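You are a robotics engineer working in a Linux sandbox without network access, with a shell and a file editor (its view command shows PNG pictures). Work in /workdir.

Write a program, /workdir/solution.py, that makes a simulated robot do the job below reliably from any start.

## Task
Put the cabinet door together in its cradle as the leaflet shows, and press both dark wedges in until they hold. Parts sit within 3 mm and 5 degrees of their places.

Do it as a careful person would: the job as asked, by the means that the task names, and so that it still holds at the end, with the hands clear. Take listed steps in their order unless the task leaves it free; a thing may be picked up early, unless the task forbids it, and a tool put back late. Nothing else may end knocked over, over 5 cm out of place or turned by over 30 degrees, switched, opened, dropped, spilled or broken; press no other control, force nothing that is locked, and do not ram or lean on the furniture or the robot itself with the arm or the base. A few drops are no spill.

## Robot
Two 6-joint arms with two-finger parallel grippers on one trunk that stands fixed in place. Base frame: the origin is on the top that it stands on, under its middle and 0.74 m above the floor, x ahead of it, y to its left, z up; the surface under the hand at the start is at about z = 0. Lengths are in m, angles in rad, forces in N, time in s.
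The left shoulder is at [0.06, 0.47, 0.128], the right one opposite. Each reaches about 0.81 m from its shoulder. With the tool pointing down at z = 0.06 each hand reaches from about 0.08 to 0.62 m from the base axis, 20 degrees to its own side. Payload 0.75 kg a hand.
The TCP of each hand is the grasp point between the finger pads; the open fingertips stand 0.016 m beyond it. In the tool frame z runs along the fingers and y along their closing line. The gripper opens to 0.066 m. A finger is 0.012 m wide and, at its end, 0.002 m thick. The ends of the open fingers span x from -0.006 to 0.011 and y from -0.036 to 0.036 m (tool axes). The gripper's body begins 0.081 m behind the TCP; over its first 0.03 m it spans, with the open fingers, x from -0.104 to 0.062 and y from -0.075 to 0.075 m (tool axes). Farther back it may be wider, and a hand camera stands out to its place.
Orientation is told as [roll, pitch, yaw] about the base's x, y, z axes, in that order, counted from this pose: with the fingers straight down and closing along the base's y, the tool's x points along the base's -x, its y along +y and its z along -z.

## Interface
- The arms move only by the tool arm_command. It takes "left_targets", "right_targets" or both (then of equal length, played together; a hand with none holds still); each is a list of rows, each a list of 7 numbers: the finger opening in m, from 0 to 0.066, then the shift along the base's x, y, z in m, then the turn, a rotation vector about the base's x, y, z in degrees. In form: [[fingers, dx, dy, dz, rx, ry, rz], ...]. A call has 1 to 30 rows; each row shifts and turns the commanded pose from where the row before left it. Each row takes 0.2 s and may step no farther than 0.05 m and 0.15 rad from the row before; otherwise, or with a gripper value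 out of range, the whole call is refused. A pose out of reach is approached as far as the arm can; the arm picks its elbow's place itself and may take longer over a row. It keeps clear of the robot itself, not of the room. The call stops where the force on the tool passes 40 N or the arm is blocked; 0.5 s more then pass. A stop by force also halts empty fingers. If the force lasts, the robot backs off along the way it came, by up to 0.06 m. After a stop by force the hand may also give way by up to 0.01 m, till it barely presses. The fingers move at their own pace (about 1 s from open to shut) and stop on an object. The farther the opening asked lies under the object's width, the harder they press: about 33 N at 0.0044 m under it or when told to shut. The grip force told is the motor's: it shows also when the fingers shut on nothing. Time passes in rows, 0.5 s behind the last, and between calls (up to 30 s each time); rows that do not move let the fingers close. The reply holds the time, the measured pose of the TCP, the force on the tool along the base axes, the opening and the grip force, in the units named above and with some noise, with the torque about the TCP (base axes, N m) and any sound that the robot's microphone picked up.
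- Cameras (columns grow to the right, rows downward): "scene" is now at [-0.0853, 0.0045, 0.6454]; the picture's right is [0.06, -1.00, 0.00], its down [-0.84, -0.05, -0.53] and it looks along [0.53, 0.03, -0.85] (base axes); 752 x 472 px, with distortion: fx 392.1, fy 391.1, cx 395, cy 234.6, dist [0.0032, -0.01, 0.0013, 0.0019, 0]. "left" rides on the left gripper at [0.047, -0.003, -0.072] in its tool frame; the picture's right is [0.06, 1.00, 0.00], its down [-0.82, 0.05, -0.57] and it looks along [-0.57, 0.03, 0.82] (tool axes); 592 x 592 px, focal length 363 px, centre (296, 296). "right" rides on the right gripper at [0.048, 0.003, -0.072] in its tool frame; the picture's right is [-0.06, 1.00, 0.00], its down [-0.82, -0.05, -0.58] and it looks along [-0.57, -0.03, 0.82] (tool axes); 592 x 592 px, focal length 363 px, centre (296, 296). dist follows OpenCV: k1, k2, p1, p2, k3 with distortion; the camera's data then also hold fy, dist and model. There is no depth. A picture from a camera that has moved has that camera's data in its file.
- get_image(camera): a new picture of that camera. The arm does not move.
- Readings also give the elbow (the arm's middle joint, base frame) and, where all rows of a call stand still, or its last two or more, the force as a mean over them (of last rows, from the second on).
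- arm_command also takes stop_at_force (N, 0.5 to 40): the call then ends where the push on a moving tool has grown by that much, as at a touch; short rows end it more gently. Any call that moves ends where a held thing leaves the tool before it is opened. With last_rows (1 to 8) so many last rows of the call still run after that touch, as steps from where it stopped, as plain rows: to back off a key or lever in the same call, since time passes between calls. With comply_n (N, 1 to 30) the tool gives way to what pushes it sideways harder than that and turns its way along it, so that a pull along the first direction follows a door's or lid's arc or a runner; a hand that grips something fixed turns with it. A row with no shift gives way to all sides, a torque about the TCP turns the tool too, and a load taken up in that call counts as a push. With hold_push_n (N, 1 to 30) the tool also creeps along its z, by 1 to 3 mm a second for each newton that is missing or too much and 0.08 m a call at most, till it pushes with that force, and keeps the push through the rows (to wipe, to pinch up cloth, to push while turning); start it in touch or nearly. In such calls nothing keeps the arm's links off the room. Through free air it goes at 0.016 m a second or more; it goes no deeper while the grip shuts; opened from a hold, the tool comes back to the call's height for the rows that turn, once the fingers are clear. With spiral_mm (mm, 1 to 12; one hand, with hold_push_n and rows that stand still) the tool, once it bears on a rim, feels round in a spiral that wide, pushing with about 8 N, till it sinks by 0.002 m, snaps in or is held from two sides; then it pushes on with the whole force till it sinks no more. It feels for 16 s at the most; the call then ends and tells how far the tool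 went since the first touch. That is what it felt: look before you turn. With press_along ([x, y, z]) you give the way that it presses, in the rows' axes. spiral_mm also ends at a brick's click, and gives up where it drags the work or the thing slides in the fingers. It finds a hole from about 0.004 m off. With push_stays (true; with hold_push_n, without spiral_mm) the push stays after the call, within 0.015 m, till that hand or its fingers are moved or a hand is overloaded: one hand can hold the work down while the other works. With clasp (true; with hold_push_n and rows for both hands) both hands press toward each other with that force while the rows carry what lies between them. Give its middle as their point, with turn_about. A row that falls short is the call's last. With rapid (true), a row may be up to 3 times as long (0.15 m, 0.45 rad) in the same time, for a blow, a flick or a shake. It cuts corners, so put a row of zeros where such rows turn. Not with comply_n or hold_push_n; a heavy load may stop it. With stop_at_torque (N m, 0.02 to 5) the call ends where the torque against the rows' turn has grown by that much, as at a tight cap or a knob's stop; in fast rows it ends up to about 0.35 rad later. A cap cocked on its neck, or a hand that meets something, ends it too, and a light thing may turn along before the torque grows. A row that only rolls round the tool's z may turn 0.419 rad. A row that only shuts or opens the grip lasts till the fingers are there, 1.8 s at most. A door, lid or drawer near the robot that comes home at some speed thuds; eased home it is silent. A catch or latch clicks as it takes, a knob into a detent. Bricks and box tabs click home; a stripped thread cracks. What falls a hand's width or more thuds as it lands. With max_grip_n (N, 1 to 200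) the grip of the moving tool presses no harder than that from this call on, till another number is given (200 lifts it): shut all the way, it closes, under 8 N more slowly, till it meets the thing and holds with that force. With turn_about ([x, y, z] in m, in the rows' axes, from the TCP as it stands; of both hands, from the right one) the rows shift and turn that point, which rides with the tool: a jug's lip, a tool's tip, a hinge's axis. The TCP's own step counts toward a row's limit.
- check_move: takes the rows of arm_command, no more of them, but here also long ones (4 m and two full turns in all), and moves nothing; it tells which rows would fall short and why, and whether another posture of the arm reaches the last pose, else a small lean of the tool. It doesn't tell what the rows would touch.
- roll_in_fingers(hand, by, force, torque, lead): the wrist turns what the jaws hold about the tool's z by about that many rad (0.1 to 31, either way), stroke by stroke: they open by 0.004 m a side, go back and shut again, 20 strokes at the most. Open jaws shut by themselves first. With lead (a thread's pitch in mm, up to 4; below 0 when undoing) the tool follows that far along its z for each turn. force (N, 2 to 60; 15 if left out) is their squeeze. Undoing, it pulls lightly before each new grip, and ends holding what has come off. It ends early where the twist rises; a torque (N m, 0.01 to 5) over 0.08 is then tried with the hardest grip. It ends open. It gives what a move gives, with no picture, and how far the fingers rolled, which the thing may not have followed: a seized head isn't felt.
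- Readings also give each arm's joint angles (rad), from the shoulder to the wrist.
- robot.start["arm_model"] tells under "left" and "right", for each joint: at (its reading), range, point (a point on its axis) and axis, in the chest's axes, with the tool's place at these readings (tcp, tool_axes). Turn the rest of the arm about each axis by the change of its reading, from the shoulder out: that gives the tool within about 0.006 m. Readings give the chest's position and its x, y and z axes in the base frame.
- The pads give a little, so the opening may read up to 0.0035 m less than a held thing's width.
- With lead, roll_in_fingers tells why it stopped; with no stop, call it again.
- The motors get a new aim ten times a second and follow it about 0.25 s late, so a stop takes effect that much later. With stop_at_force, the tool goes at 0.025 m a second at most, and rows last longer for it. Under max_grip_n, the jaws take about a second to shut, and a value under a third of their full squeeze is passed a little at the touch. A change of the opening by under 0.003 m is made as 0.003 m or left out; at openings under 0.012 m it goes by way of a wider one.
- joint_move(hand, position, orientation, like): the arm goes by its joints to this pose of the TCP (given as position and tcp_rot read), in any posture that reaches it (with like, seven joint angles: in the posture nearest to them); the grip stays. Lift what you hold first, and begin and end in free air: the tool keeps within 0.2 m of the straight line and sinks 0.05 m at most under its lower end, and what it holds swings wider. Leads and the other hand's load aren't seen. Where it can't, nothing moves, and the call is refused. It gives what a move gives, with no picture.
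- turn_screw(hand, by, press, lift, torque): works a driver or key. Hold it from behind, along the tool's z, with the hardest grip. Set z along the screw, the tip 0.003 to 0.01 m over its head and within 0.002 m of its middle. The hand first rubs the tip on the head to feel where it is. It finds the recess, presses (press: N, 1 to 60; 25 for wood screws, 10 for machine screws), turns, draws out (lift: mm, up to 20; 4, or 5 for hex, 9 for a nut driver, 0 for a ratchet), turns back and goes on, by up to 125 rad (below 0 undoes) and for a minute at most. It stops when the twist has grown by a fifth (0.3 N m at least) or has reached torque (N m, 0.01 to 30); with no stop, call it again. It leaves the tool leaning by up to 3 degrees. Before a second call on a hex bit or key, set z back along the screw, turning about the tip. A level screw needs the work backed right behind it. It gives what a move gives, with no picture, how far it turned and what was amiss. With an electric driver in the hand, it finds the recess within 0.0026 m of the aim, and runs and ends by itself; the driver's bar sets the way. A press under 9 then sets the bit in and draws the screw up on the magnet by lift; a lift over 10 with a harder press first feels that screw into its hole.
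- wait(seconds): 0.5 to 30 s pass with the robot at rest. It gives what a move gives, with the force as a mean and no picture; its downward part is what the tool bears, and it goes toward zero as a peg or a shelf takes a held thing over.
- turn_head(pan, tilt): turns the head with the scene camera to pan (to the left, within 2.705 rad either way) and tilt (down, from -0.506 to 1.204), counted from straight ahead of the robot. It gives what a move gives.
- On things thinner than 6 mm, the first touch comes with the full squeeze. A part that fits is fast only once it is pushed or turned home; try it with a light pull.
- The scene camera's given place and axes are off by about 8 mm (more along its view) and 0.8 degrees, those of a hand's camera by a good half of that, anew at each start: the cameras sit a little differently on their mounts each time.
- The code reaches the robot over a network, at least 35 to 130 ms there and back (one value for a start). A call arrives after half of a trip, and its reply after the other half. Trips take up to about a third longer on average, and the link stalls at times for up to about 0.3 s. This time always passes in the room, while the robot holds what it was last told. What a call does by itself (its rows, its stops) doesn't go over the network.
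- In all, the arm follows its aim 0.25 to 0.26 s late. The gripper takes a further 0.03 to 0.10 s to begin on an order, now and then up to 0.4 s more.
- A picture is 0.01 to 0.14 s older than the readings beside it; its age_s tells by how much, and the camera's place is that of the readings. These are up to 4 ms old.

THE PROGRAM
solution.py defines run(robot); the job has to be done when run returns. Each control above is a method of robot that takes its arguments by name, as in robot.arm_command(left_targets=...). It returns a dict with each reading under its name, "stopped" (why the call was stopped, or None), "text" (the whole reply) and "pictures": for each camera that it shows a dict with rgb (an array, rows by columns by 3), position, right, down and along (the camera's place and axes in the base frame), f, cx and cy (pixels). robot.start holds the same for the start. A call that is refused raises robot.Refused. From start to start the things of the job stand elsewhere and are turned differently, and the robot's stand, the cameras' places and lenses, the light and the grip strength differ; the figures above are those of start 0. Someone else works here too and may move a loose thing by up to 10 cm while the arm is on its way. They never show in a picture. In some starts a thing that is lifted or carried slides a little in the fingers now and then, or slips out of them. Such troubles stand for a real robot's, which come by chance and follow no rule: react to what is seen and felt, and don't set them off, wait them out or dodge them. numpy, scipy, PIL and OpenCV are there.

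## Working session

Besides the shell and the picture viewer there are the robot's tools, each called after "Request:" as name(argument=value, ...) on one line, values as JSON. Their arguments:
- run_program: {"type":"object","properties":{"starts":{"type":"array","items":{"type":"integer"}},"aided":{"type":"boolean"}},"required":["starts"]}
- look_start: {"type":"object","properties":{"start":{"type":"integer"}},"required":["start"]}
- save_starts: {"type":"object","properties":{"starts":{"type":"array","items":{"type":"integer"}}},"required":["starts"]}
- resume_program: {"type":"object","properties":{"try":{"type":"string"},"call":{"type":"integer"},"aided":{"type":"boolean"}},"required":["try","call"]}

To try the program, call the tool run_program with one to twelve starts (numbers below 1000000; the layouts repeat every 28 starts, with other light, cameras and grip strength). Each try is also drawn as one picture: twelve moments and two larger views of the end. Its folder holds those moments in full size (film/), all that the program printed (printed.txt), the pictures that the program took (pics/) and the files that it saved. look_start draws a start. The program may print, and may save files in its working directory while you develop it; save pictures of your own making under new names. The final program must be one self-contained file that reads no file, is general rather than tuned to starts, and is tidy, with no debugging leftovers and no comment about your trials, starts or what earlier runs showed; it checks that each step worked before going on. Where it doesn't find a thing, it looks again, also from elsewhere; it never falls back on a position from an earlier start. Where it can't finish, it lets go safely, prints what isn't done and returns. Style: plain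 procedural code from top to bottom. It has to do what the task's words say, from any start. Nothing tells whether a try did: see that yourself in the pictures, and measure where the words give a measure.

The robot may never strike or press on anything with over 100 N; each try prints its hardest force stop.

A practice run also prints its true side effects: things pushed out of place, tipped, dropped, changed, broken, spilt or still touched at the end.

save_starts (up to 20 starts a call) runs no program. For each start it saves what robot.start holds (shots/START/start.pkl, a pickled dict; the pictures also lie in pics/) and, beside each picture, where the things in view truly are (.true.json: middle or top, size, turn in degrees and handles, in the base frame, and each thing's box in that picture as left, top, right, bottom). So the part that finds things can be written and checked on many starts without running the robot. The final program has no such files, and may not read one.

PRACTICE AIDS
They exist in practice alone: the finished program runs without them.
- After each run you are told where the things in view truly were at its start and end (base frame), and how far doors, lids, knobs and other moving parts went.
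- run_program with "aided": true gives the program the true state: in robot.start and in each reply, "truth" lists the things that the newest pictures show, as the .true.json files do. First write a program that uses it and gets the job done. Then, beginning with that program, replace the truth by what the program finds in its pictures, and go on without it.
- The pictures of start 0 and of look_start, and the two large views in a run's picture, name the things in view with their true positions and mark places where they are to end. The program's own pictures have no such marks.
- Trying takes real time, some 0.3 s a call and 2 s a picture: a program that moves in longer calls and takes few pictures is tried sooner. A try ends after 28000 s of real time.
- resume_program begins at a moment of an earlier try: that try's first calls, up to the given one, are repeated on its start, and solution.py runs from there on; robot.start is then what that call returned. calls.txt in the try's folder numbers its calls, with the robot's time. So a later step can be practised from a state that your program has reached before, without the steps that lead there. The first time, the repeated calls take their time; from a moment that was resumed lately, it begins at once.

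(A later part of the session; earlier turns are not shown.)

```bash
cd /workdir; ls; wc -l src/*.py; ls runs | tail -8
```

```text
dev
pics
runs
shots
solution.py
src
start0
v
    82 src/a_base.py
   107 src/b_kin.py
   160 src/c_shapes.py
   392 src/d_see.py
   186 src/e_plan.py
   364 src/f_move.py
   197 src/g_find.py
   452 src/h_carry.py
   334 src/i_job.py
  2274 total
014_start22
014_start29
014_start34
014_start41
015_start20
015_start27
015_start29
015_start34
```

```bash
cd /workdir; cat src/h_carry.py
```

```text
# ---------------------------------------------------------------- choosing holds

HOVER = 0.012           # above the height at which a part begins to enter
HAND_OVER = 1.2         # its cost against that of awkward holds

# Per kind: its leading points; the heights above its seat at which they pass a rim, at which it is checked
# and at which it is let go; how far it is lifted at first; how far from its middle and how hard it is pushed home.
FITS = {"rail": {"tips": [(0, 0, -RAIL_END)], "rims": (0.044, 0.035),
                 "check": 0.0, "release": 0.0, "lift": 0.065, "push": (0, 15)},
        "panel": {"tips": [(0, -0.06, -0.068), (0, 0.06, -0.068)], "rims": (0.173, 0.129, 0.009),
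                  "check": 0.02, "release": 0.02, "lift": 0.065, "push": (0.015, 15)},
        "upper stile": {"tips": [(0, -PITCH, -0.0225), (0, PITCH, -0.0225)], "rims": (0.044, 0.035, 0.008),
                        "check": 0.0, "release": 0.0, "lift": 0.065, "push": (0.1, 20)},
        "wedge": {"tips": [(0, 0, -WEDGE_END)], "rims": (0.0305,),
                  "check": 0.018, "release": 0.01, "lift": 0.042, "push": (0, 30)}}
FITS["end rail"] = FITS["middle rail"] = FITS["rail"]


def lift_for(thing):
    return np.array([0, 0, FITS[thing["kind"]]["lift"]])


def seats_for(job, kind):
    """The poses in the door that are still free for this kind of part."""
    ends = [shift(y=-PITCH, z=RAIL_HEIGHT), turn(z=np.pi) @ shift(y=-PITCH, z=RAIL_HEIGHT)]
    wedge = shift(y=0.1685, z=DOOR_TOP - 0.0065)
    seats = {"rail": ends + [shift(z=RAIL_HEIGHT)], "end rail": ends, "middle rail": [shift(z=RAIL_HEIGHT)],
             "panel": [shift(y=side * PITCH / 2, z=PANEL_HEIGHT) for side in (1, -1)],
             "upper stile": [shift(z=UPPER_HEIGHT)], "wedge": [wedge, turn(z=np.pi) @ wedge]}[kind]
    taken = [thing["seat"][:3, 3] for thing in job["things"].values() if thing["state"] == "placed"]
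    return [seat for seat in (job["jig"] @ seat for seat in seats)
            if all(length(seat[:3, 3] - place) > 0.01 for place in taken)]


def shunned(arm, tools):
    """A cost for tool poses that are like those in which this arm has failed."""
    unlike = [((tools - failed)[:, :3] ** 2).sum(1) @ [2, 2, 2, 1500] for failed in arm["failed"]]
    return 0.8 * np.exp(-np.reshape(unlike, (len(unlike), len(tools)))).sum(0)


def holds(arm, tools, widths, way, bodies):
    """Those of the tool poses that the arm can come in to and can carry from along way.

    Gives their numbers, their postures (backed off, at the part, half way, at the end of the way) and costs.
    """
    chains = np.stack([tools @ shift(z=-BACK_OFF), tools, shift(*way / 2) @ tools, shift(*way) @ tools], 1)
    index, joints, cost = reachable(arm, chains)
    room = np.full(len(index), ROOM)
    for stage in (1, 0, 2, 3):
        for width in np.unique(widths):
            alive = (room > 0.001) & (widths[index] == width)
            if alive.any():
                room[alive] = np.minimum(room[alive], room_for(arm, joints[alive, stage], bodies, width + 0.01))
    kept = room > 0.001
    return index[kept], joints[kept], (cost + shunned(arm, tools[index]) + 90 * np.maximum(0.008 - room, 0))[kept]


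def seat_holds(job, arm, name, seat, tools, widths):
    """Like holds, for putting the part into this seat; the tool poses are given in the seat's frame."""
    fit = FITS[job["things"][name]["kind"]]
    return holds(arm, seat @ shift(z=fit["release"]) @ tools, widths,
                 seat[:3, 2] * (fit["rims"][0] + HOVER - fit["release"]), bodies_of(job, name))


def good_grasps(job, arm, name):
    """The grasps with which this arm could put the part into a free seat, with their widths and costs."""
    kind = job["things"][name]["kind"]
    tools, widths, costs = GRASPS[kind]
    good = []
    for seat in seats_for(job, kind):
        index, _, cost = seat_holds(job, arm, name, seat, tools, widths)
        good += [(flip @ tools[index], widths[index], costs[index] + cost) for flip in SYMMETRIES[kind]]
    return [np.concatenate(part) for part in zip(*good)]


def some_of(costs, count, rng):
    """Numbers of the cheapest and of some others."""
    order = np.argsort(costs)
    return np.r_[order[:count // 3], rng.permutation(order[count // 3:])[:count - count // 3]].astype(int)


def partners(grasps, tool, width, count, rng):
    """Those of the grasps with which a second hand can take the part from this hold."""
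    index = np.nonzero(grasps[0][:, :3, 2] @ tool[:3, 2] < 0.4)[0]
    index = index[some_of(grasps[2][index], count, rng)]
    tools, widths, costs = (part[index] for part in grasps)
    apart = np.zeros(len(index))
    for each in np.unique(widths):
        apart[widths == each] = hands_apart(tools[widths == each], each, tool, width)
    kept = apart > 0.002
    return tools[kept], widths[kept], (costs + 60 * np.maximum(0.012 - apart, 0))[kept]


def plan_pick(job, name, onward=True):
    """The cheapest way to pick the part up, counting the hand-overs on its way into the door, or None."""
    thing, rng = job["things"][name], job["rng"]
    good = {hand: good_grasps(job, arm, name) if onward else GRASPS[thing["kind"]] for hand, arm in job["arms"].items()}
    plans = []
    for hand, arm in job["arms"].items():
        for direct, (tools, widths, costs) in ((True, good[hand]), (False, GRASPS[thing["kind"]])):
            index, joints, cost = holds(arm, thing["pose"] @ tools, widths, lift_for(thing), bodies_of(job, name))
            cost = cost + costs[index] + rng.uniform(0, 0.05, len(index))
            for k in some_of(cost, 3 if direct else 60, rng):
                total = cost[k] + (0 if direct else HAND_OVER)
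                if total > min((plan["cost"] for plan in plans), default=np.inf):
                    continue
                if not direct:
                    after = partners(good[OTHER[hand]], tools[index[k]], widths[index[k]], 200, rng)[2]
                    total += after.min(initial=3 * HAND_OVER)
                plans.append({"cost": total, "arm": arm, "grasp": tools[index[k]], "width": widths[index[k]],
                              "joints": joints[k]})
    return min(plans, key=lambda plan: plan["cost"], default=None)


def midair(job, arm, count):
    """Poses for the held part out in the open, with the arm's postures there and backed off, and their costs."""
    frames = np.tile(np.eye(4), (count, 1, 1))
    frames[:, :3, :3] = Rotation.from_quat(job["rng"].normal(size=(count, 4))).as_matrix()
    frames[:, :3, 3] = job["rng"].uniform((0.12, -0.15, 0.26), (0.4, 0.15, 0.44), (count, 3))
    tools = frames @ inverse(arm["grip"])
    index, joints, cost = reachable(arm, np.stack([tools, tools @ shift(z=-BACK_OFF)], 1))
    return frames[index], joints, cost + 0.15 * np.abs(joints[:, 0] - arm["joints"]) @ LEVERS


def plan_hand_over(job, giver, grasps):
    """Where the other hand can take the held part with one of these grasps, or None."""
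    taker, rng = job["arms"][OTHER[giver["hand"]]], job["rng"]
    tools, widths, costs = partners(grasps, inverse(giver["grip"]), giver["width"], 600, rng)
    if not len(tools):
        return None
    frames, joints, cost = midair(job, giver, 12000)
    grasp = np.argsort(costs)[(rng.random(len(frames)) ** 2 * len(tools)).astype(int)]
    takes = frames @ tools[grasp]
    index, other_joints, other_cost = reachable(taker, np.stack([takes @ shift(z=-BACK_OFF), takes], 1))
    bodies, load = bodies_of(job, giver["held"]), load_of(job, giver)
    for k in np.argsort(cost[index] + other_cost + costs[grasp[index]])[:150]:
        giving, taking = joints[index[k]], other_joints[k]
        if (room_for(giver, giving, bodies + arm_bodies(taker, taking[1])[3:], OPEN, load).min() > ROOM
                and room_for(taker, taking, bodies + arm_bodies(giver, giving[0])[3:], OPEN).min() > ROOM):
            return {"giving": giving[0], "joints": taking, "grasp": tools[grasp[index[k]]],
                    "width": widths[grasp[index[k]]], "arm": taker}
    return None


# ---------------------------------------------------------------- taking parts

def widest(arm, joints, width, bodies):
    """An opening that leaves room both round a part of this width and to the bodies."""
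    openings = np.minimum(width + np.array([0.024, 0.018, 0.014, 0.01]), OPEN)
    rooms = [min(room_for(arm, joints, bodies, opening).min(), (opening - width) / 2) for opening in openings]
    return openings[int(np.argmax(np.round(rooms, 3)))]


def back_off(job, arm):
    steer(job, arm, tool_of(arm) @ shift(z=-BACK_OFF))


def close_on(job, name, plan):
    """Goes in from the backed-off pose and shuts the fingers on the part; backs off again if that fails."""
    arm, opening = plan["arm"], plan["arm"]["opening"]
    goal = job["things"][name]["pose"] @ plan["grasp"]
    settle(job, arm, goal @ shift(z=-0.03), tries=1)
    for back in (0.02, 0.01, 0):
        steer(job, arm, goal @ shift(z=-back))
        if length(difference(goal @ shift(z=-back), tool_of(arm))[:3]) > 0.006:
            break
    else:
        if settle(job, arm, goal, tries=3) < 0.004:
            set_fingers(job, arm, 0)
            call(job, "wait", seconds=0.5)
            if -0.0045 < arm["width"] - plan["width"] < 0.003 and arm["width"] > 0.003:
                return
            set_fingers(job, arm, opening)
    back_off(job, arm)
    raise RuntimeError(f"the fingers did not get hold of the {job['things'][name]['kind']}")


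def check_unmoved(thing, before, grasp, leeway=1):
    change = difference(thing["pose"] @ grasp, before @ grasp) / leeway
    if length(change[:3]) > 0.01 or length(change[3:]) > 0.15:
        raise RuntimeError(f"the {thing['kind']} has shifted")


def pick(job, name, plan):
    arm, thing = plan["arm"], job["things"][name]
    thing["misses"] += 1
    arm["failed"].append(thing["pose"] @ plan["grasp"])
    set_fingers(job, arm, widest(arm, plan["joints"][:2], plan["width"], bodies_of(job, name)))
    travel(job, arm, plan["joints"][0])
    before = thing["pose"]
    if refit(job, name, singly(job, "scene", arm["hand"]), spread_of(0.002, 0.015)) < 1:
        lose(job, name)
    check_unmoved(thing, before, plan["grasp"])
    close_on(job, name, plan)
    arm.update(held=name, grip=inverse(plan["grasp"]))
    arm["failed"].pop()
    thing.update(state="held", misses=0)
    steer(job, arm, shift(*lift_for(thing)) @ tool_of(arm))
    measure_held(job, arm, *singly(job, "scene", arm["hand"]))


def hand_over(job, giver, plan):
    taker, name = plan["arm"], giver["held"]
    park(job, taker)
    travel(job, giver, plan["giving"])
    set_fingers(job, taker, plan["width"] + 0.016)
    planned = job["things"][name]["pose"]
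    measure_held(job, giver, *singly(job, giver["hand"], "scene"))
    check_unmoved(job["things"][name], planned, plan["grasp"])
    travel(job, taker, plan["joints"][0])
    measure_held(job, giver, *singly(job, taker["hand"]))
    close_on(job, name, plan)
    giver["held"] = None
    taker.update(held=name, grip=inverse(plan["grasp"]))
    set_fingers(job, giver, giver["width"] + 0.012)
    back_off(job, giver)
    measure_held(job, taker, *singly(job, "scene", taker["hand"]))
    park(job, giver)


def door_to_come(job, kind):
    """The parts that will stand in the cradle by the time that this kind of part is wanted."""
    kinds = ("rail", "panel") if kind == "upper stile" else ("rail",)
    return [(SHAPES[each], seat) for each in kinds for seat in seats_for(job, each)]


def room_round(job, name, frames, margin):
    """For each of these poses of a part, its distance from the other things and the door to come, less the margin."""
    thing = job["things"][name]
    rim = load_balls(SHAPES[thing["kind"]], pose())
    bodies = bodies_of(job, name) + door_to_come(job, thing["kind"]) + POLE + list(map(base_of, job["arms"].values()))
    return gaps_to(bodies, placed_balls(frames[:, :3, :3], frames[:, :3, 3], rim), rim[:, 3] + margin)


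def set_down(job, arm):
    """Lays the held part on a free spot of the table, where it can be taken again beside the growing door.

    Where the hold allows no pose in which the part would rest, it is let go as low as can be.
    """
    name, rng, count = arm["held"], job["rng"], 12000
    thing = job["things"][name]
    shape = SHAPES[thing["kind"]]
    rests = np.array([pose()] if thing["kind"] == "upper stile" else
                     [turn(*way * np.pi / 2) for way in np.vstack([np.eye(3)[:2], -np.eye(3)[:2]])])
    frames = rests[rng.integers(len(rests), size=count)]
    tilted = rng.random(count) < 0.4
    tilts = Rotation.from_rotvec(rng.normal(size=(count, 3)) * 0.4 * tilted[:, None]).as_matrix()
    frames[:, :3, :3] = about(2, rng.uniform(-np.pi, np.pi, count)) @ tilts @ frames[:, :3, :3]
    frames[:, :2, 3] = rng.uniform((0.05, -0.3), (0.55, 0.4), (count, 2))
    frames[:, 2, 3] = -(frames[:, 2, :3] @ np.vstack(shape["solids"]).T).min(1)
    room = room_round(job, name, frames, 0.012)
    frames, tilted, room = frames[room > 0], tilted[room > 0], room[room > 0]
    index, joints, cost = holds(arm, frames @ inverse(arm["grip"]), np.full(len(frames), arm["width"] + 0.01),
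                                lift_for(thing), bodies_of(job, name) + door_to_come(job, thing["kind"]))
    if not len(index):
        raise RuntimeError(f"there is no free spot for the {thing['kind']}")
    cost = (cost - 30 * room[index] + 0.5 * np.abs(joints[:, 1] - arm["joints"]) @ LEVERS
            + tilted[index] * (5 + 50 * frames[index, 2, 3]))
    frame, joints = frames[index[cost.argmin()]], joints[cost.argmin()]
    park(job, job["arms"][OTHER[arm["hand"]]])
    travel(job, arm, joints[-1])
    settle(job, arm, shift(z=0.008) @ frame @ inverse(arm["grip"]), tries=1)
    steer(job, arm, shift(z=-0.003) @ frame @ inverse(arm["grip"]))
    arm["held"] = None
    thing.update(state="loose", pose=frame, moves=thing["moves"] + 1)
    set_fingers(job, arm, widest(arm, joints[:2], arm["width"], bodies_of(job, name)))
    back_off(job, arm)
    if refit(job, name, singly(job, arm["hand"], "scene"), spread_of(0.002, 0.015)) < 1:
        lose(job, name)


# ---------------------------------------------------------------- telling the grooved edges

def edge_points(kind, side):
    """Rows of points across one edge of a rail or stile: its two rims, and between them where a groove would be."""
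    runs = np.linspace(-0.052, 0.052, 21)
    if kind == "upper stile":
        runs = np.sign(runs + 0.001) * (0.025 + 2 * np.abs(runs))
    points = np.array([[(x, side * 0.0225, run) for x in (-0.007, -0.0025, 0, 0.0025, 0.007)] for run in runs])
    return points[..., [0, 2, 1]] if kind == "upper stile" else points


def show_edge(job, arm, points):
    """Turns this edge of the held part to the scene camera, and gives the picture."""
    frames, joints, cost = midair(job, arm, 12000)
    sights = np.einsum("nij,ni->nj", frames[:, :3, :3], job["scene"][0][:3, 3] - frames[:, :3, 3])
    far = np.linalg.norm(sights, axis=1)
    sights /= far[:, None]
    facing = sights @ unit(points.mean((0, 1)))
    cost = cost + 4 * far + 3 * np.abs(np.abs(sights[:, 0]) - 0.45) + 9 * np.maximum(0.6 - facing, 0)
    best = np.argsort(cost)[:250]
    best = best[room_for(arm, joints[best, 0], obstacles_for(job, arm), arm["width"], load_of(job, arm)) > ROOM]
    if not len(best):
        raise RuntimeError("the part can't be turned to the camera")
    for k in best:
        view = {**job["scene lens"], "pose": job["scene"][0], "robot": arm_bodies(arm, joints[k, 0])}
        shown = showing(view, apply(frames[k], points).reshape(-1, 3), []).reshape(-1, 5).all(1)
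        cost[k] += 10 * max(0.55 - shown.mean(), 0)
    travel(job, arm, joints[best[cost[best].argmin()], 0])
    views = pictures(job, "scene")
    measure_held(job, arm, views)
    return views[0]


def groove_contrast(job, name, view, points):
    """How much the middle of this edge differs in brightness from its rims."""
    points = apply(job["things"][name]["pose"], points.reshape(-1, 3))
    shown = showing(view, points, bodies_of(job, name)).reshape(-1, 5).all(1)
    light = np.log(colours_at(view, project(view, points)[0]).mean(1) + 4).reshape(-1, 5)[shown]
    if len(light) < 5:
        return None
    light = np.median(light - light[:, [0, 4]].mean(1, keepdims=True), 0)
    return np.abs(light[1:4]).max() - abs(light[0])


def read_grooves(job, arm):
    """Finds out which edges of the held part have a groove: that tells the rails apart, and a stile's underside."""
    name = arm["held"]
    thing, grooved = job["things"][name], {}
    for side in (1, -1):
        points = edge_points(thing["kind"], side)
        for _ in range(4):
            contrast = groove_contrast(job, name, show_edge(job, arm, points), points)
            if contrast is not None and not 0.12 < contrast < 0.3:
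                grooved[side] = contrast >= 0.3
                break
    stile, both = thing["kind"] == "upper stile", all(grooved.values())
    kind = "upper stile" if stile else "middle rail" if both else "end rail"
    if len(grooved) < 2 or not any(grooved.values()) or (stile and both) or not seats_for(job, kind):
        raise RuntimeError(f"the {thing['kind']}'s grooves can't be made out")
    if not grooved[-1 if stile else 1]:
        arm["grip"] = arm["grip"] @ (turn(y=np.pi) if stile else turn(z=np.pi))
    thing.update(kind=kind, pose=tool_of(arm) @ arm["grip"], tumbled=False)


# ---------------------------------------------------------------- working with the fingertips

FINGERTIP = np.array([0.005, 0.0, 0.017])


def touches(job, name, spot, way):
    """The ways to set the shut fingertips on this spot of a part, down its z, and to move them along way."""
    tools = spot @ np.array([turn(x=np.pi) @ turn(z=roll) @ turn(y=lean) @ shift(*-FINGERTIP)
                             for roll in np.radians(np.arange(0, 360, 15)) for lean in (0, 0.2, -0.2, 0.4, -0.4)])
    plans = []
    for hand, arm in job["arms"].items():
        index, joints, cost = holds(arm, tools, np.zeros(len(tools)), way, bodies_of(job, name))
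        cost = cost + 4 * (1 + tools[index, :3, 2] @ spot[:3, 2]) + length(SHOULDER[hand] - spot[:3, 3])
        plans += [{"cost": cost[k], "arm": arm, "tool": inverse(spot) @ tools[index[k]], "joints": joints[k], "way": way}
                  for k in range(len(index))]
    return plans


def feel_down(job, arm, touch, deepest):
    """Lowers the fingertips in short steps, from just above this tool pose, until they bear on something."""
    settle(job, arm, shift(z=0.005) @ touch, [FINGERTIP], (1, 1, 0.3))
    for _ in range(12):
        before = apply(tool_of(arm), FINGERTIP)[2]
        sunk = apply(touch, FINGERTIP)[2] - before
        steer(job, arm, shift(z=-sunk - 0.005) @ touch)
        if before - apply(tool_of(arm), FINGERTIP)[2] < 0.001 or sunk > deepest:
            return


def drag(job, name):
    """Draws a lying part along the table with the fingertips, toward more room for the hands."""
    thing = job["things"][name]
    thing["moves"] += 1
    place = thing["pose"][:3, 3]
    depth = cast([(SHAPES[thing["kind"]], thing["pose"])], place + [0, 0, 1], np.array([[0, 0, -1.0]]))[0][0]
    spot = shift(*place + [0, 0, 1 - depth])
    ways = np.array([(far * np.cos(angle), far * np.sin(angle), 0)
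                     for angle in np.arange(16) * np.pi / 8 for far in (0.03, 0.06, 0.09)])
    room = np.array([room_round(job, name, np.array([shift(*way * share) @ thing["pose"] for way in ways]), margin)
                     for share, margin in ((0, 0), (0.3, 0), (0.6, 0), (1, 0.02))])
    costs = -60 * room[3] + 4 * np.linalg.norm((place + ways - job["jig"][:3, 3]) * [1, 0.6, 0], axis=1)
    plans = [{**plan, "cost": plan["cost"] + costs[k]} for k in np.argsort(costs)
             if room[1:3, k].min() > min(room[0, k], 0.005) - 0.002 for plan in touches(job, name, spot, ways[k])]
    if not plans:
        raise RuntimeError(f"the {thing['kind']} lies where the fingers can't take it")
    plan = min(plans, key=lambda plan: plan["cost"])
    arm, touch = plan["arm"], spot @ plan["tool"]
    set_fingers(job, arm, 0)
    travel(job, arm, plan["joints"][0])
    try:
        feel_down(job, arm, touch, 0.006)
        steer(job, arm, shift(*plan["way"]) @ shift(z=-0.003) @ tool_of(arm))
    finally:
        thing["pose"] = shift(*plan["way"]) @ thing["pose"]
        steer(job, arm, shift(z=BACK_OFF) @ tool_of(arm))
    park(job, arm)
    thing.update(state="lost", misses=0)


def plan_scoop(job, name):
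    """How to get one finger under the rim of a fallen panel, which is too wide for the jaws; or None."""
    frame = job["things"][name]["pose"]
    up = np.array([np.sign(frame[2, 0]), 0, 0])
    options = []
    for inward, half in (((0, 0, 1), 0.068), ((0, 0, -1), 0.068), ((0, 1, 0), 0.0605), ((0, -1, 0), 0.0605)):
        for roll, pitch, depth, opening in itertools.product(
                (1, -1), np.radians((0, 10, 20, 29, 33)), (0.008, 0.014, 0.025, 0.045), (0.035, OPEN)):
            rim = pose(np.array([np.cross(roll * up, inward), roll * up, inward]).T, -half * np.array(inward))
            grasp = rim @ shift(*[0, 0, depth] - FINGERTIP)
            under = rim @ turn(x=roll * pitch) @ shift(*[0, roll * (opening / 2 - 0.0006), depth] - FINGERTIP)
            outside = shift(*np.multiply(inward, -depth - 0.015)) @ under
            raised = under @ shift(y=roll * max(2 * half * np.sin(pitch) - opening / 2, 0))
            chain = frame @ np.array([shift(*0.035 * up) @ outside, outside, under, raised])
            options.append({"tools": np.array([*chain, shift(z=0.065) @ chain[-1]]), "opening": opening, "grasp": grasp,
                            "cost": pitch - 40 * depth + 0.5 * abs(inward[1])})
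    plans = []
    for arm in job["arms"].values():
        for index, joints, cost in zip(*reachable(arm, np.array([option["tools"] for option in options]))):
            option = options[index]
            room = room_for(arm, joints, bodies_of(job, name), option["opening"], floor=-0.003).min()
            if room > 0.002:
                cost += option["cost"] + shunned(arm, option["tools"][2:3])[0]
                plans.append({**option, "arm": arm, "joints": joints, "cost": cost})
    return min(plans, key=lambda plan: plan["cost"], default=None)


def scoop(job, name, plan):
    """Slides the lower finger under the panel's rim, tips the panel up with it and shuts the jaws."""
    arm, thing = plan["arm"], job["things"][name]
    thing["misses"] += 1
    arm["failed"].append(plan["tools"][2])
    set_fingers(job, arm, plan["opening"])
    travel(job, arm, plan["joints"][0])
    before = thing["pose"]
    if refit(job, name, singly(job, "scene", arm["hand"]), spread_of(0.002, 0.015)) < 1:
        lose(job, name)
    check_unmoved(thing, before, plan["grasp"])
    above, outside, under, raised, lifted = thing["pose"] @ inverse(before) @ plan["tools"]
    if min(apply(outside, FINGERTIP + [0, side * plan["opening"] / 2, 0])[2] for side in (1, -1)) < 0.007:
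        feel_down(job, arm, outside, 0.008)
        under, raised = shift(z=tool_of(arm)[2, 3] - outside[2, 3] - 0.001) @ np.array([under, raised])
    else:
        settle(job, arm, outside)
    steer(job, arm, under)
    steer(job, arm, under @ shift(z=0.002))
    steer(job, arm, raised)
    set_fingers(job, arm, 0)
    call(job, "wait", seconds=0.5)
    if arm["width"] < 0.004:
        set_fingers(job, arm, plan["opening"])
        back_off(job, arm)
        lose(job, name)
    arm["failed"].pop()
    arm.update(held=name, grip=inverse(plan["grasp"]))
    thing.update(state="held", misses=0)
    steer(job, arm, lifted)
    measure_held(job, arm, *singly(job, arm["hand"], "scene"))
```

```bash
cd /workdir; cat src/i_job.py
```

```text
# ---------------------------------------------------------------- putting parts in

def plan_put(job, arm):
    """The best seat for the part as it is held now, or None."""
    kind = job["things"][arm["held"]]["kind"]
    flips = np.array(SYMMETRIES[kind])
    plans = []
    for seat in seats_for(job, kind):
        index, joints, cost = seat_holds(job, arm, arm["held"], seat, flips @ inverse(arm["grip"]),
                                         np.full(len(flips), arm["width"]))
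        plans += [{"cost": cost[k], "seat": seat, "flip": flips[index[k]], "joints": joints[k]}
                  for k in range(len(index))]
    return min(plans, key=lambda plan: plan["cost"] + 3 * length(plan["seat"][:3, 3] - SHOULDER[arm["hand"]])
               * (kind == "wedge"), default=None)


def watch(job, arm, name, frame, points, keep_off=()):
    """Takes the free hand to where its camera best adds to the scene camera in placing these points of a part."""
    body, others, marks = (SHAPES[job["things"][name]["kind"]], frame), bodies_of(job, name), jig_points(job)
    scene = {**job["scene lens"], "pose": job["scene"][0], "robot": arm_bodies(job["arms"][OTHER[arm["hand"]]])}
    known = np.linalg.inv(spread_of(0.003, 0.03)) + sharpness(scene, body, others) / 4
    points = apply(frame, points)
    carries = np.array([carried_to(frame[:3, 3], point)[:3] for point in points])

    def liking(view, joints):
        doubt = carries @ np.linalg.inv(known + sharpness(view, body, others)) @ np.swapaxes(carries, 1, 2)
        blur = np.einsum("nii,i->", doubt, [1, 1, 0.2]) / len(points) + 0.0002 ** 2
        return 0.5 * showing(view, marks, bodies_of(job)).mean() - 0.6 * np.log(blur)

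    around = np.vstack([points + offset for offset in job["rng"].normal(size=(16, 3)) * [0.006, 0.008, 0.006]])
    for near in 0.4 * np.ptp(around, axis=0).max() + np.array([0.13, 0.22, 0.33]):
        views = look_at(job, arm, around + [0, 0, 0.012], (near, near + 0.11), liking, [name], keep_off)
        if views:
            break
    return views


def height_of(thing):
    """How far the part's leading points are above their seat."""
    tips = np.array(FITS[thing["kind"]]["tips"])
    return apply(inverse(thing["seat"]) @ thing["pose"], tips)[:, 2] - tips[:, 2]


def wiggle(job, arm, thing, height, radius):
    """Moves the part round in small circles while it bears lightly on what has stopped it."""
    twist = radius / PITCH if thing["kind"] == "upper stile" else 0
    follow(job, arm, [thing["seat"] @ shift(radius * np.cos(angle) * (not twist or angle < 7), radius * np.sin(angle), height)
                      @ turn(z=twist * np.cos(angle) * (angle > 7)) @ inverse(arm["grip"])
                      for angle in np.arange(17) * np.pi / 4] + [thing["seat"] @ shift(z=height) @ inverse(arm["grip"])])


def lower(job, arm, thing, stop):
    """Lowers the lined-up part to this height, or as far as it goes without force."""
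    fit = FITS[thing["kind"]]
    height, stalls = height_of(thing).mean(), 0
    while height > stop + 0.001 and stalls < 3:
        near_rim = any(-0.003 < height - rim < 0.012 for rim in fit["rims"])
        aim = max(height - (0.005 if near_rim else 0.01), stop - 0.002)
        edge_toward(job, arm, thing["seat"] @ shift(z=aim) @ inverse(arm["grip"]), apply(arm["grip"], fit["tips"]),
                    (1, 1, 0.7), False)
        if height - height_of(thing).mean() < 0.3 * (height - aim):
            stalls += 1
            if height > stop + 0.003:
                wiggle(job, arm, thing, aim, 0.0005 + 0.0012 * stalls)
        elif height - height_of(thing).mean() > 0.004:
            stalls = 0
        height = height_of(thing).mean()


def lowest_free(job, arm, name):
    """How low the held part can be taken before the hand comes too near the door."""
    thing = job["things"][name]
    heights = np.arange(FITS[thing["kind"]]["release"], 0.003, -0.002)
    tools = np.reshape([thing["seat"] @ shift(z=height) @ inverse(arm["grip"]) for height in heights], (-1, 4, 4))
    joints = postures(arm["hand"], tools, arm["errors"])[int(arm["joints"][4] < 0)]
    free = [np.isfinite(at).all() and room_for(arm, at, bodies_of(job, name), arm["width"] + 0.01)[0] > 0.003
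            for at in joints]
    return min(heights[np.cumprod(free) > 0], default=FITS[thing["kind"]]["release"])


def draw_out(job, arm):
    """Lifts the held part straight up if it stands in the door."""
    thing = job["things"][arm["held"]]
    for seat in seats_for(job, thing["kind"]):
        place = apply(inverse(seat), thing["pose"][:3, 3])
        rise = FITS[thing["kind"]]["rims"][0] + HOVER - place[2]
        if length(place[:2]) < 0.015 and 0.008 < rise < 0.2:
            steer(job, arm, shift(z=rise) @ tool_of(arm))


def put(job, arm, plan):
    """Lines the held part up over its seat, lowers it in and lets go."""
    name, watcher = arm["held"], job["arms"][OTHER[arm["hand"]]]
    thing, seat = job["things"][name], plan["seat"]
    fit = FITS[thing["kind"]]
    tips, above = fit["tips"], seat @ shift(z=fit["rims"][0] + 0.004)
    arm["grip"] = arm["grip"] @ plan["flip"]
    thing["seat"] = seat
    park(job, watcher)
    travel(job, arm, plan["joints"][-1])
    planned = thing["pose"]
    views = watch(job, watcher, name, planned, tips, [body for at in plan["joints"] for body in arm_bodies(arm, at)])
    measure_held(job, arm, pictures(job, arm["hand"]), views + pictures(job, "scene"))
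    check_unmoved(thing, planned, inverse(arm["grip"]), 2)
    for attempt in range(3):
        for _ in range(4):
            settle(job, arm, above @ inverse(arm["grip"]), apply(arm["grip"], tips), (1, 1, 0.3))
            before = thing["pose"]
            measure_held(job, arm, pictures(job, watcher["hand"], "scene"))
            if np.abs(apply(before, tips) - apply(thing["pose"], tips)).max() < 0.001:
                break
        lower(job, arm, thing, fit["check"])
        measure_held(job, arm, pictures(job, watcher["hand"], "scene"))
        astray = (apply(thing["pose"], tips) - apply(seat, tips)) @ seat[:3, :2]
        if height_of(thing).max() < fit["check"] + 0.006 and np.abs(astray).max() < 0.005:
            break
        draw_out(job, arm)
    else:
        arm["failed"].append(seat @ shift(z=fit["release"]) @ inverse(arm["grip"]))
        raise RuntimeError(f"the {thing['kind']} doesn't go in")
    lower(job, arm, thing, lowest_free(job, arm, name))
    arm["held"] = None
    thing.update(state="placed", pushes=0, puts=thing["puts"] + 1, pose=seat @ shift(z=height_of(thing).mean() / 2))
    set_fingers(job, arm, widest(arm, plan["joints"][:2], arm["width"], bodies_of(job, name)))
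    back_off(job, arm)
    check_placed(job, name, pictures(job, *HANDS, "scene"))


def check_placed(job, name, views):
    """Measures how high a part stands in the door. One that has left its slot counts as loose again."""
    thing = job["things"][name]
    thing["pose"] = thing["seat"] @ shift(z=max(height_of(thing).mean(), 0))
    doubt = own_spread(thing["seat"], np.array([0.0005, 0.0007, 0.003]), np.array([0.015, 0.005, 0.005]))
    if refit(job, name, [[view for view in views if view.get("fitted")]], doubt) < 1:
        lose(job, name)
    if not in_slot(thing):
        thing["state"] = "loose"
        raise RuntimeError(f"the {thing['kind']} stands askew")


def push_home(job, name):
    """Presses on the top of a placed part, on the side that stands higher, with the shut fingertips."""
    thing = job["things"][name]
    fit = FITS[thing["kind"]]
    top = np.r_[0, fit["push"][0] * np.sign(fit["tips"][height_of(thing).argmax()][1]), SHAPES[thing["kind"]]["high"][2]]
    thing["pushes"] += 1
    plans = touches(job, name, pose(thing["seat"][:3, :3], apply(thing["pose"], top)), np.zeros(3))
    if not plans:
        raise RuntimeError(f"the {thing['kind']} can't be reached from above")
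    plan = min(plans, key=lambda plan: plan["cost"])
    arm, watcher = plan["arm"], job["arms"][OTHER[plan["arm"]["hand"]]]
    park(job, watcher)
    set_fingers(job, arm, 0)
    travel(job, arm, plan["joints"][0])
    views = watch(job, watcher, name, thing["pose"], [top], [body for at in plan["joints"] for body in arm_bodies(arm, at)])
    check_placed(job, name, views + pictures(job, arm["hand"], "scene"))
    touch, snaps = pose(thing["seat"][:3, :3], apply(thing["pose"], top)) @ plan["tool"], job["snaps"]
    try:
        feel_down(job, arm, touch, height_of(thing).max() + 0.003)
        for share in (0.5, 0.8, 1, 1, 0.9 + 0.1 * thing["pushes"], 0.3):
            press(job, arm, FINGERTIP, np.array([0, 0, -fit["push"][1] * share]))
    finally:
        thing["fast"] |= job["snaps"] > snaps
        steer(job, arm, shift(z=BACK_OFF) @ touch)
    thing["pose"] = shift(z=-height_of(thing).mean() / 2) @ thing["pose"]
    check_placed(job, name, pictures(job, *HANDS, "scene"))


def seated(thing):
    """Whether the part is down in its seat, and a wedge also has snapped fast."""
    if thing["state"] != "placed" or thing["kind"] == "wedge":
        return thing["state"] == "placed" and thing["fast"] and height_of(thing).max() < 0.0035
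    return height_of(thing).mean() < 0.0025 and height_of(thing).max() < 0.0035


# ---------------------------------------------------------------- the job

STEPS = [["rail 1", "rail 2", "rail 3"], ["panel 1", "panel 2"], ["upper stile"], ["wedge 1", "wedge 2"]]
ROUNDS = 70             # of work on the door, of which about 22 are needed if nothing goes wrong


def lying_on(job, name):
    """The loose things that would be lifted along with this one."""
    thing = job["things"][name]
    points = apply(thing["pose"], SHAPES[thing["kind"]]["points"])
    lifted = np.vstack([points + [0, 0, lift] for lift in (0.008, 0.02, 0.035)])
    return [other for other, loose in job["things"].items()
            if other != name and loose["state"] == "loose" and loose["pose"][2, 3] > thing["pose"][2, 3] - 0.005
            and loose["kind"] in RAILS and within(SHAPES["rail"], apply(inverse(loose["pose"]), lifted), -0.002).any()]


def hemmed_in(job, name):
    """Whether the growing door would keep the hands from taking this part well."""
    thing = job["things"][name]
    tools, widths, costs = GRASPS[thing["kind"]]
    around, least = bodies_of(job, *(other for other in LOOSE if other != "leaflet")), []
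    for bodies in (around, around + door_to_come(job, thing["kind"])):
        found = [holds(arm, thing["pose"] @ tools, widths, lift_for(thing), bodies) for arm in job["arms"].values()]
        least.append(min((cost + costs[index]).min(initial=9) for index, _, cost in found))
    return least[1] > least[0] + 0.4


def in_the_way(job):
    """Whether the upper stile should be moved aside now, before the door grows beside it."""
    stile = job["things"]["upper stile"]
    return stile["moves"] < 2 and not lying_on(job, "upper stile") and hemmed_in(job, "upper stile")


def take_one(job, names):
    """Picks up one of the named parts: the uppermost first, and before others one that the door would hem in."""
    things = job["things"]
    order = sorted(names, key=lambda name: 0.01 * things[name]["misses"] + len(lying_on(job, name))
                   - things[name]["pose"][2, 3] - 0.03 * (things[name]["kind"] in RAILS and hemmed_in(job, name)))
    for name in order:
        lying = things[name]["pose"][2, 3] < 0.025
        plan = not (lying and things[name]["misses"] > 2) and plan_pick(job, name)
        if plan:
            return pick(job, name, plan)
        plan = things[name]["kind"] == "panel" and things[name]["misses"] < 5 and plan_scoop(job, name)
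        if plan:
            return scoop(job, name, plan)
    drag(job, order[0])


def deliver(job, arm):
    """Puts the held part into the door, after handing it over where this hold won't do."""
    name = arm["held"]
    draw_out(job, arm)
    if job["things"][name]["kind"] == "rail" or (name == "upper stile" and job["things"][name]["tumbled"]):
        read_grooves(job, arm)
    for _ in range(5):
        taker = job["arms"][OTHER[arm["hand"]]]
        plan = plan_put(job, arm)
        if plan and plan["cost"] < HAND_OVER:
            return put(job, arm, plan)
        better = plan_hand_over(job, arm, good_grasps(job, taker, name))
        if plan and not better:
            return put(job, arm, plan)
        better = better or plan_hand_over(job, arm, GRASPS[job["things"][name]["kind"]])
        if not better:
            break
        hand_over(job, arm, better)
        arm = taker
    set_down(job, arm)
    raise RuntimeError(f"no hold was found with which the {job['things'][name]['kind']} can be put in")


def plan_relay(job, name, waiting):
    """How to take a wedge on from its slot to the other one, where the next wedge would be hard to bring."""
    thing = job["things"][name]
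    if thing["kind"] != "wedge" or thing["pushes"] or not waiting:
        return None
    onward, direct = plan_pick(job, name), plan_pick(job, waiting[0])
    if not onward or (direct and direct["cost"] < onward["cost"] + 0.4):
        return None
    places = [frame[:3, 3] for frame in (thing["seat"], seats_for(job, "wedge")[0])]
    nearer = [np.argmin(np.linalg.norm(np.subtract(places, point), axis=1))
              for point in (job["things"][waiting[0]]["pose"][:3, 3], SHOULDER[onward["arm"]["hand"]])]
    return onward if nearer == [0, 1] else None


def unfinished(thing):
    """Whether there is still something to be tried with this part."""
    tried_all = thing["state"] == "placed" and thing["pushes"] >= 3 and (thing["puts"] >= 3 or thing["fast"])
    return not seated(thing) and not tried_all


def build_door(job):
    """Does the next thing toward the finished door. Gives True once there is nothing more to do."""
    things = job["things"]
    holder = next((arm for arm in job["arms"].values() if arm["held"]), None)
    if not holder and any(thing["state"] == "lost" for thing in things.values()):
        check_loose(job)
    step = next((names for names in STEPS if any(unfinished(things[name]) for name in names)), [])
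    proud = [name for name in step if things[name]["state"] == "placed" and unfinished(things[name])]
    waiting = [name for name in step if things[name]["state"] != "placed"]
    if holder and holder["held"] not in step:
        set_down(job, holder)
    elif holder:
        deliver(job, holder)
    elif proud and things[proud[0]]["pushes"] >= 3:
        things[proud[0]]["state"] = "loose"
    elif proud:
        relay = plan_relay(job, proud[0], waiting)
        if relay:
            park(job, job["arms"][OTHER[relay["arm"]["hand"]]])
            pick(job, proud[0], relay)
        else:
            push_home(job, proud[0])
    elif waiting:
        if check_loose(job):
            return False
        aside = things["upper stile"]["state"] == "loose" and "upper stile" not in step and in_the_way(job)
        plan = aside and plan_pick(job, "upper stile", onward=False)
        if plan:
            pick(job, "upper stile", plan)
        else:
            take_one(job, waiting)
    return not (holder or step) and not check_loose(job)


def clear_hands(job):
    for arm in job["arms"].values():
        if arm["held"]:
            draw_out(job, arm)
            set_down(job, arm)
    for arm in job["arms"].values():
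        park(job, arm)
    return True


def persist(job, step, most):
    """Repeats a step until it tells that its work is done, and begins it anew after a trouble."""
    for _ in range(most):
        try:
            for arm in job["arms"].values():
                if not arm["held"] and arm["opening"] == 0 and arm["width"] > 0.003:
                    set_fingers(job, arm, arm["width"] + 0.012)
            if step(job):
                return True
        except RuntimeError as trouble:
            print(f"Trouble: {trouble}.")
    return False


def run(robot):
    job = begin(robot)
    if persist(job, find_jig, 3) and persist(job, survey, 3):
        persist(job, build_door, ROUNDS)
    clear = persist(job, clear_hands, 5)
    missing = [name for names in STEPS for name in names if name not in job["things"] or not seated(job["things"][name])]
    print(f"Not done: {', '.join(missing)}." if missing else "The door is together and both wedges hold.")
    if not clear:
        print("Not done: taking the hands clear.")
```

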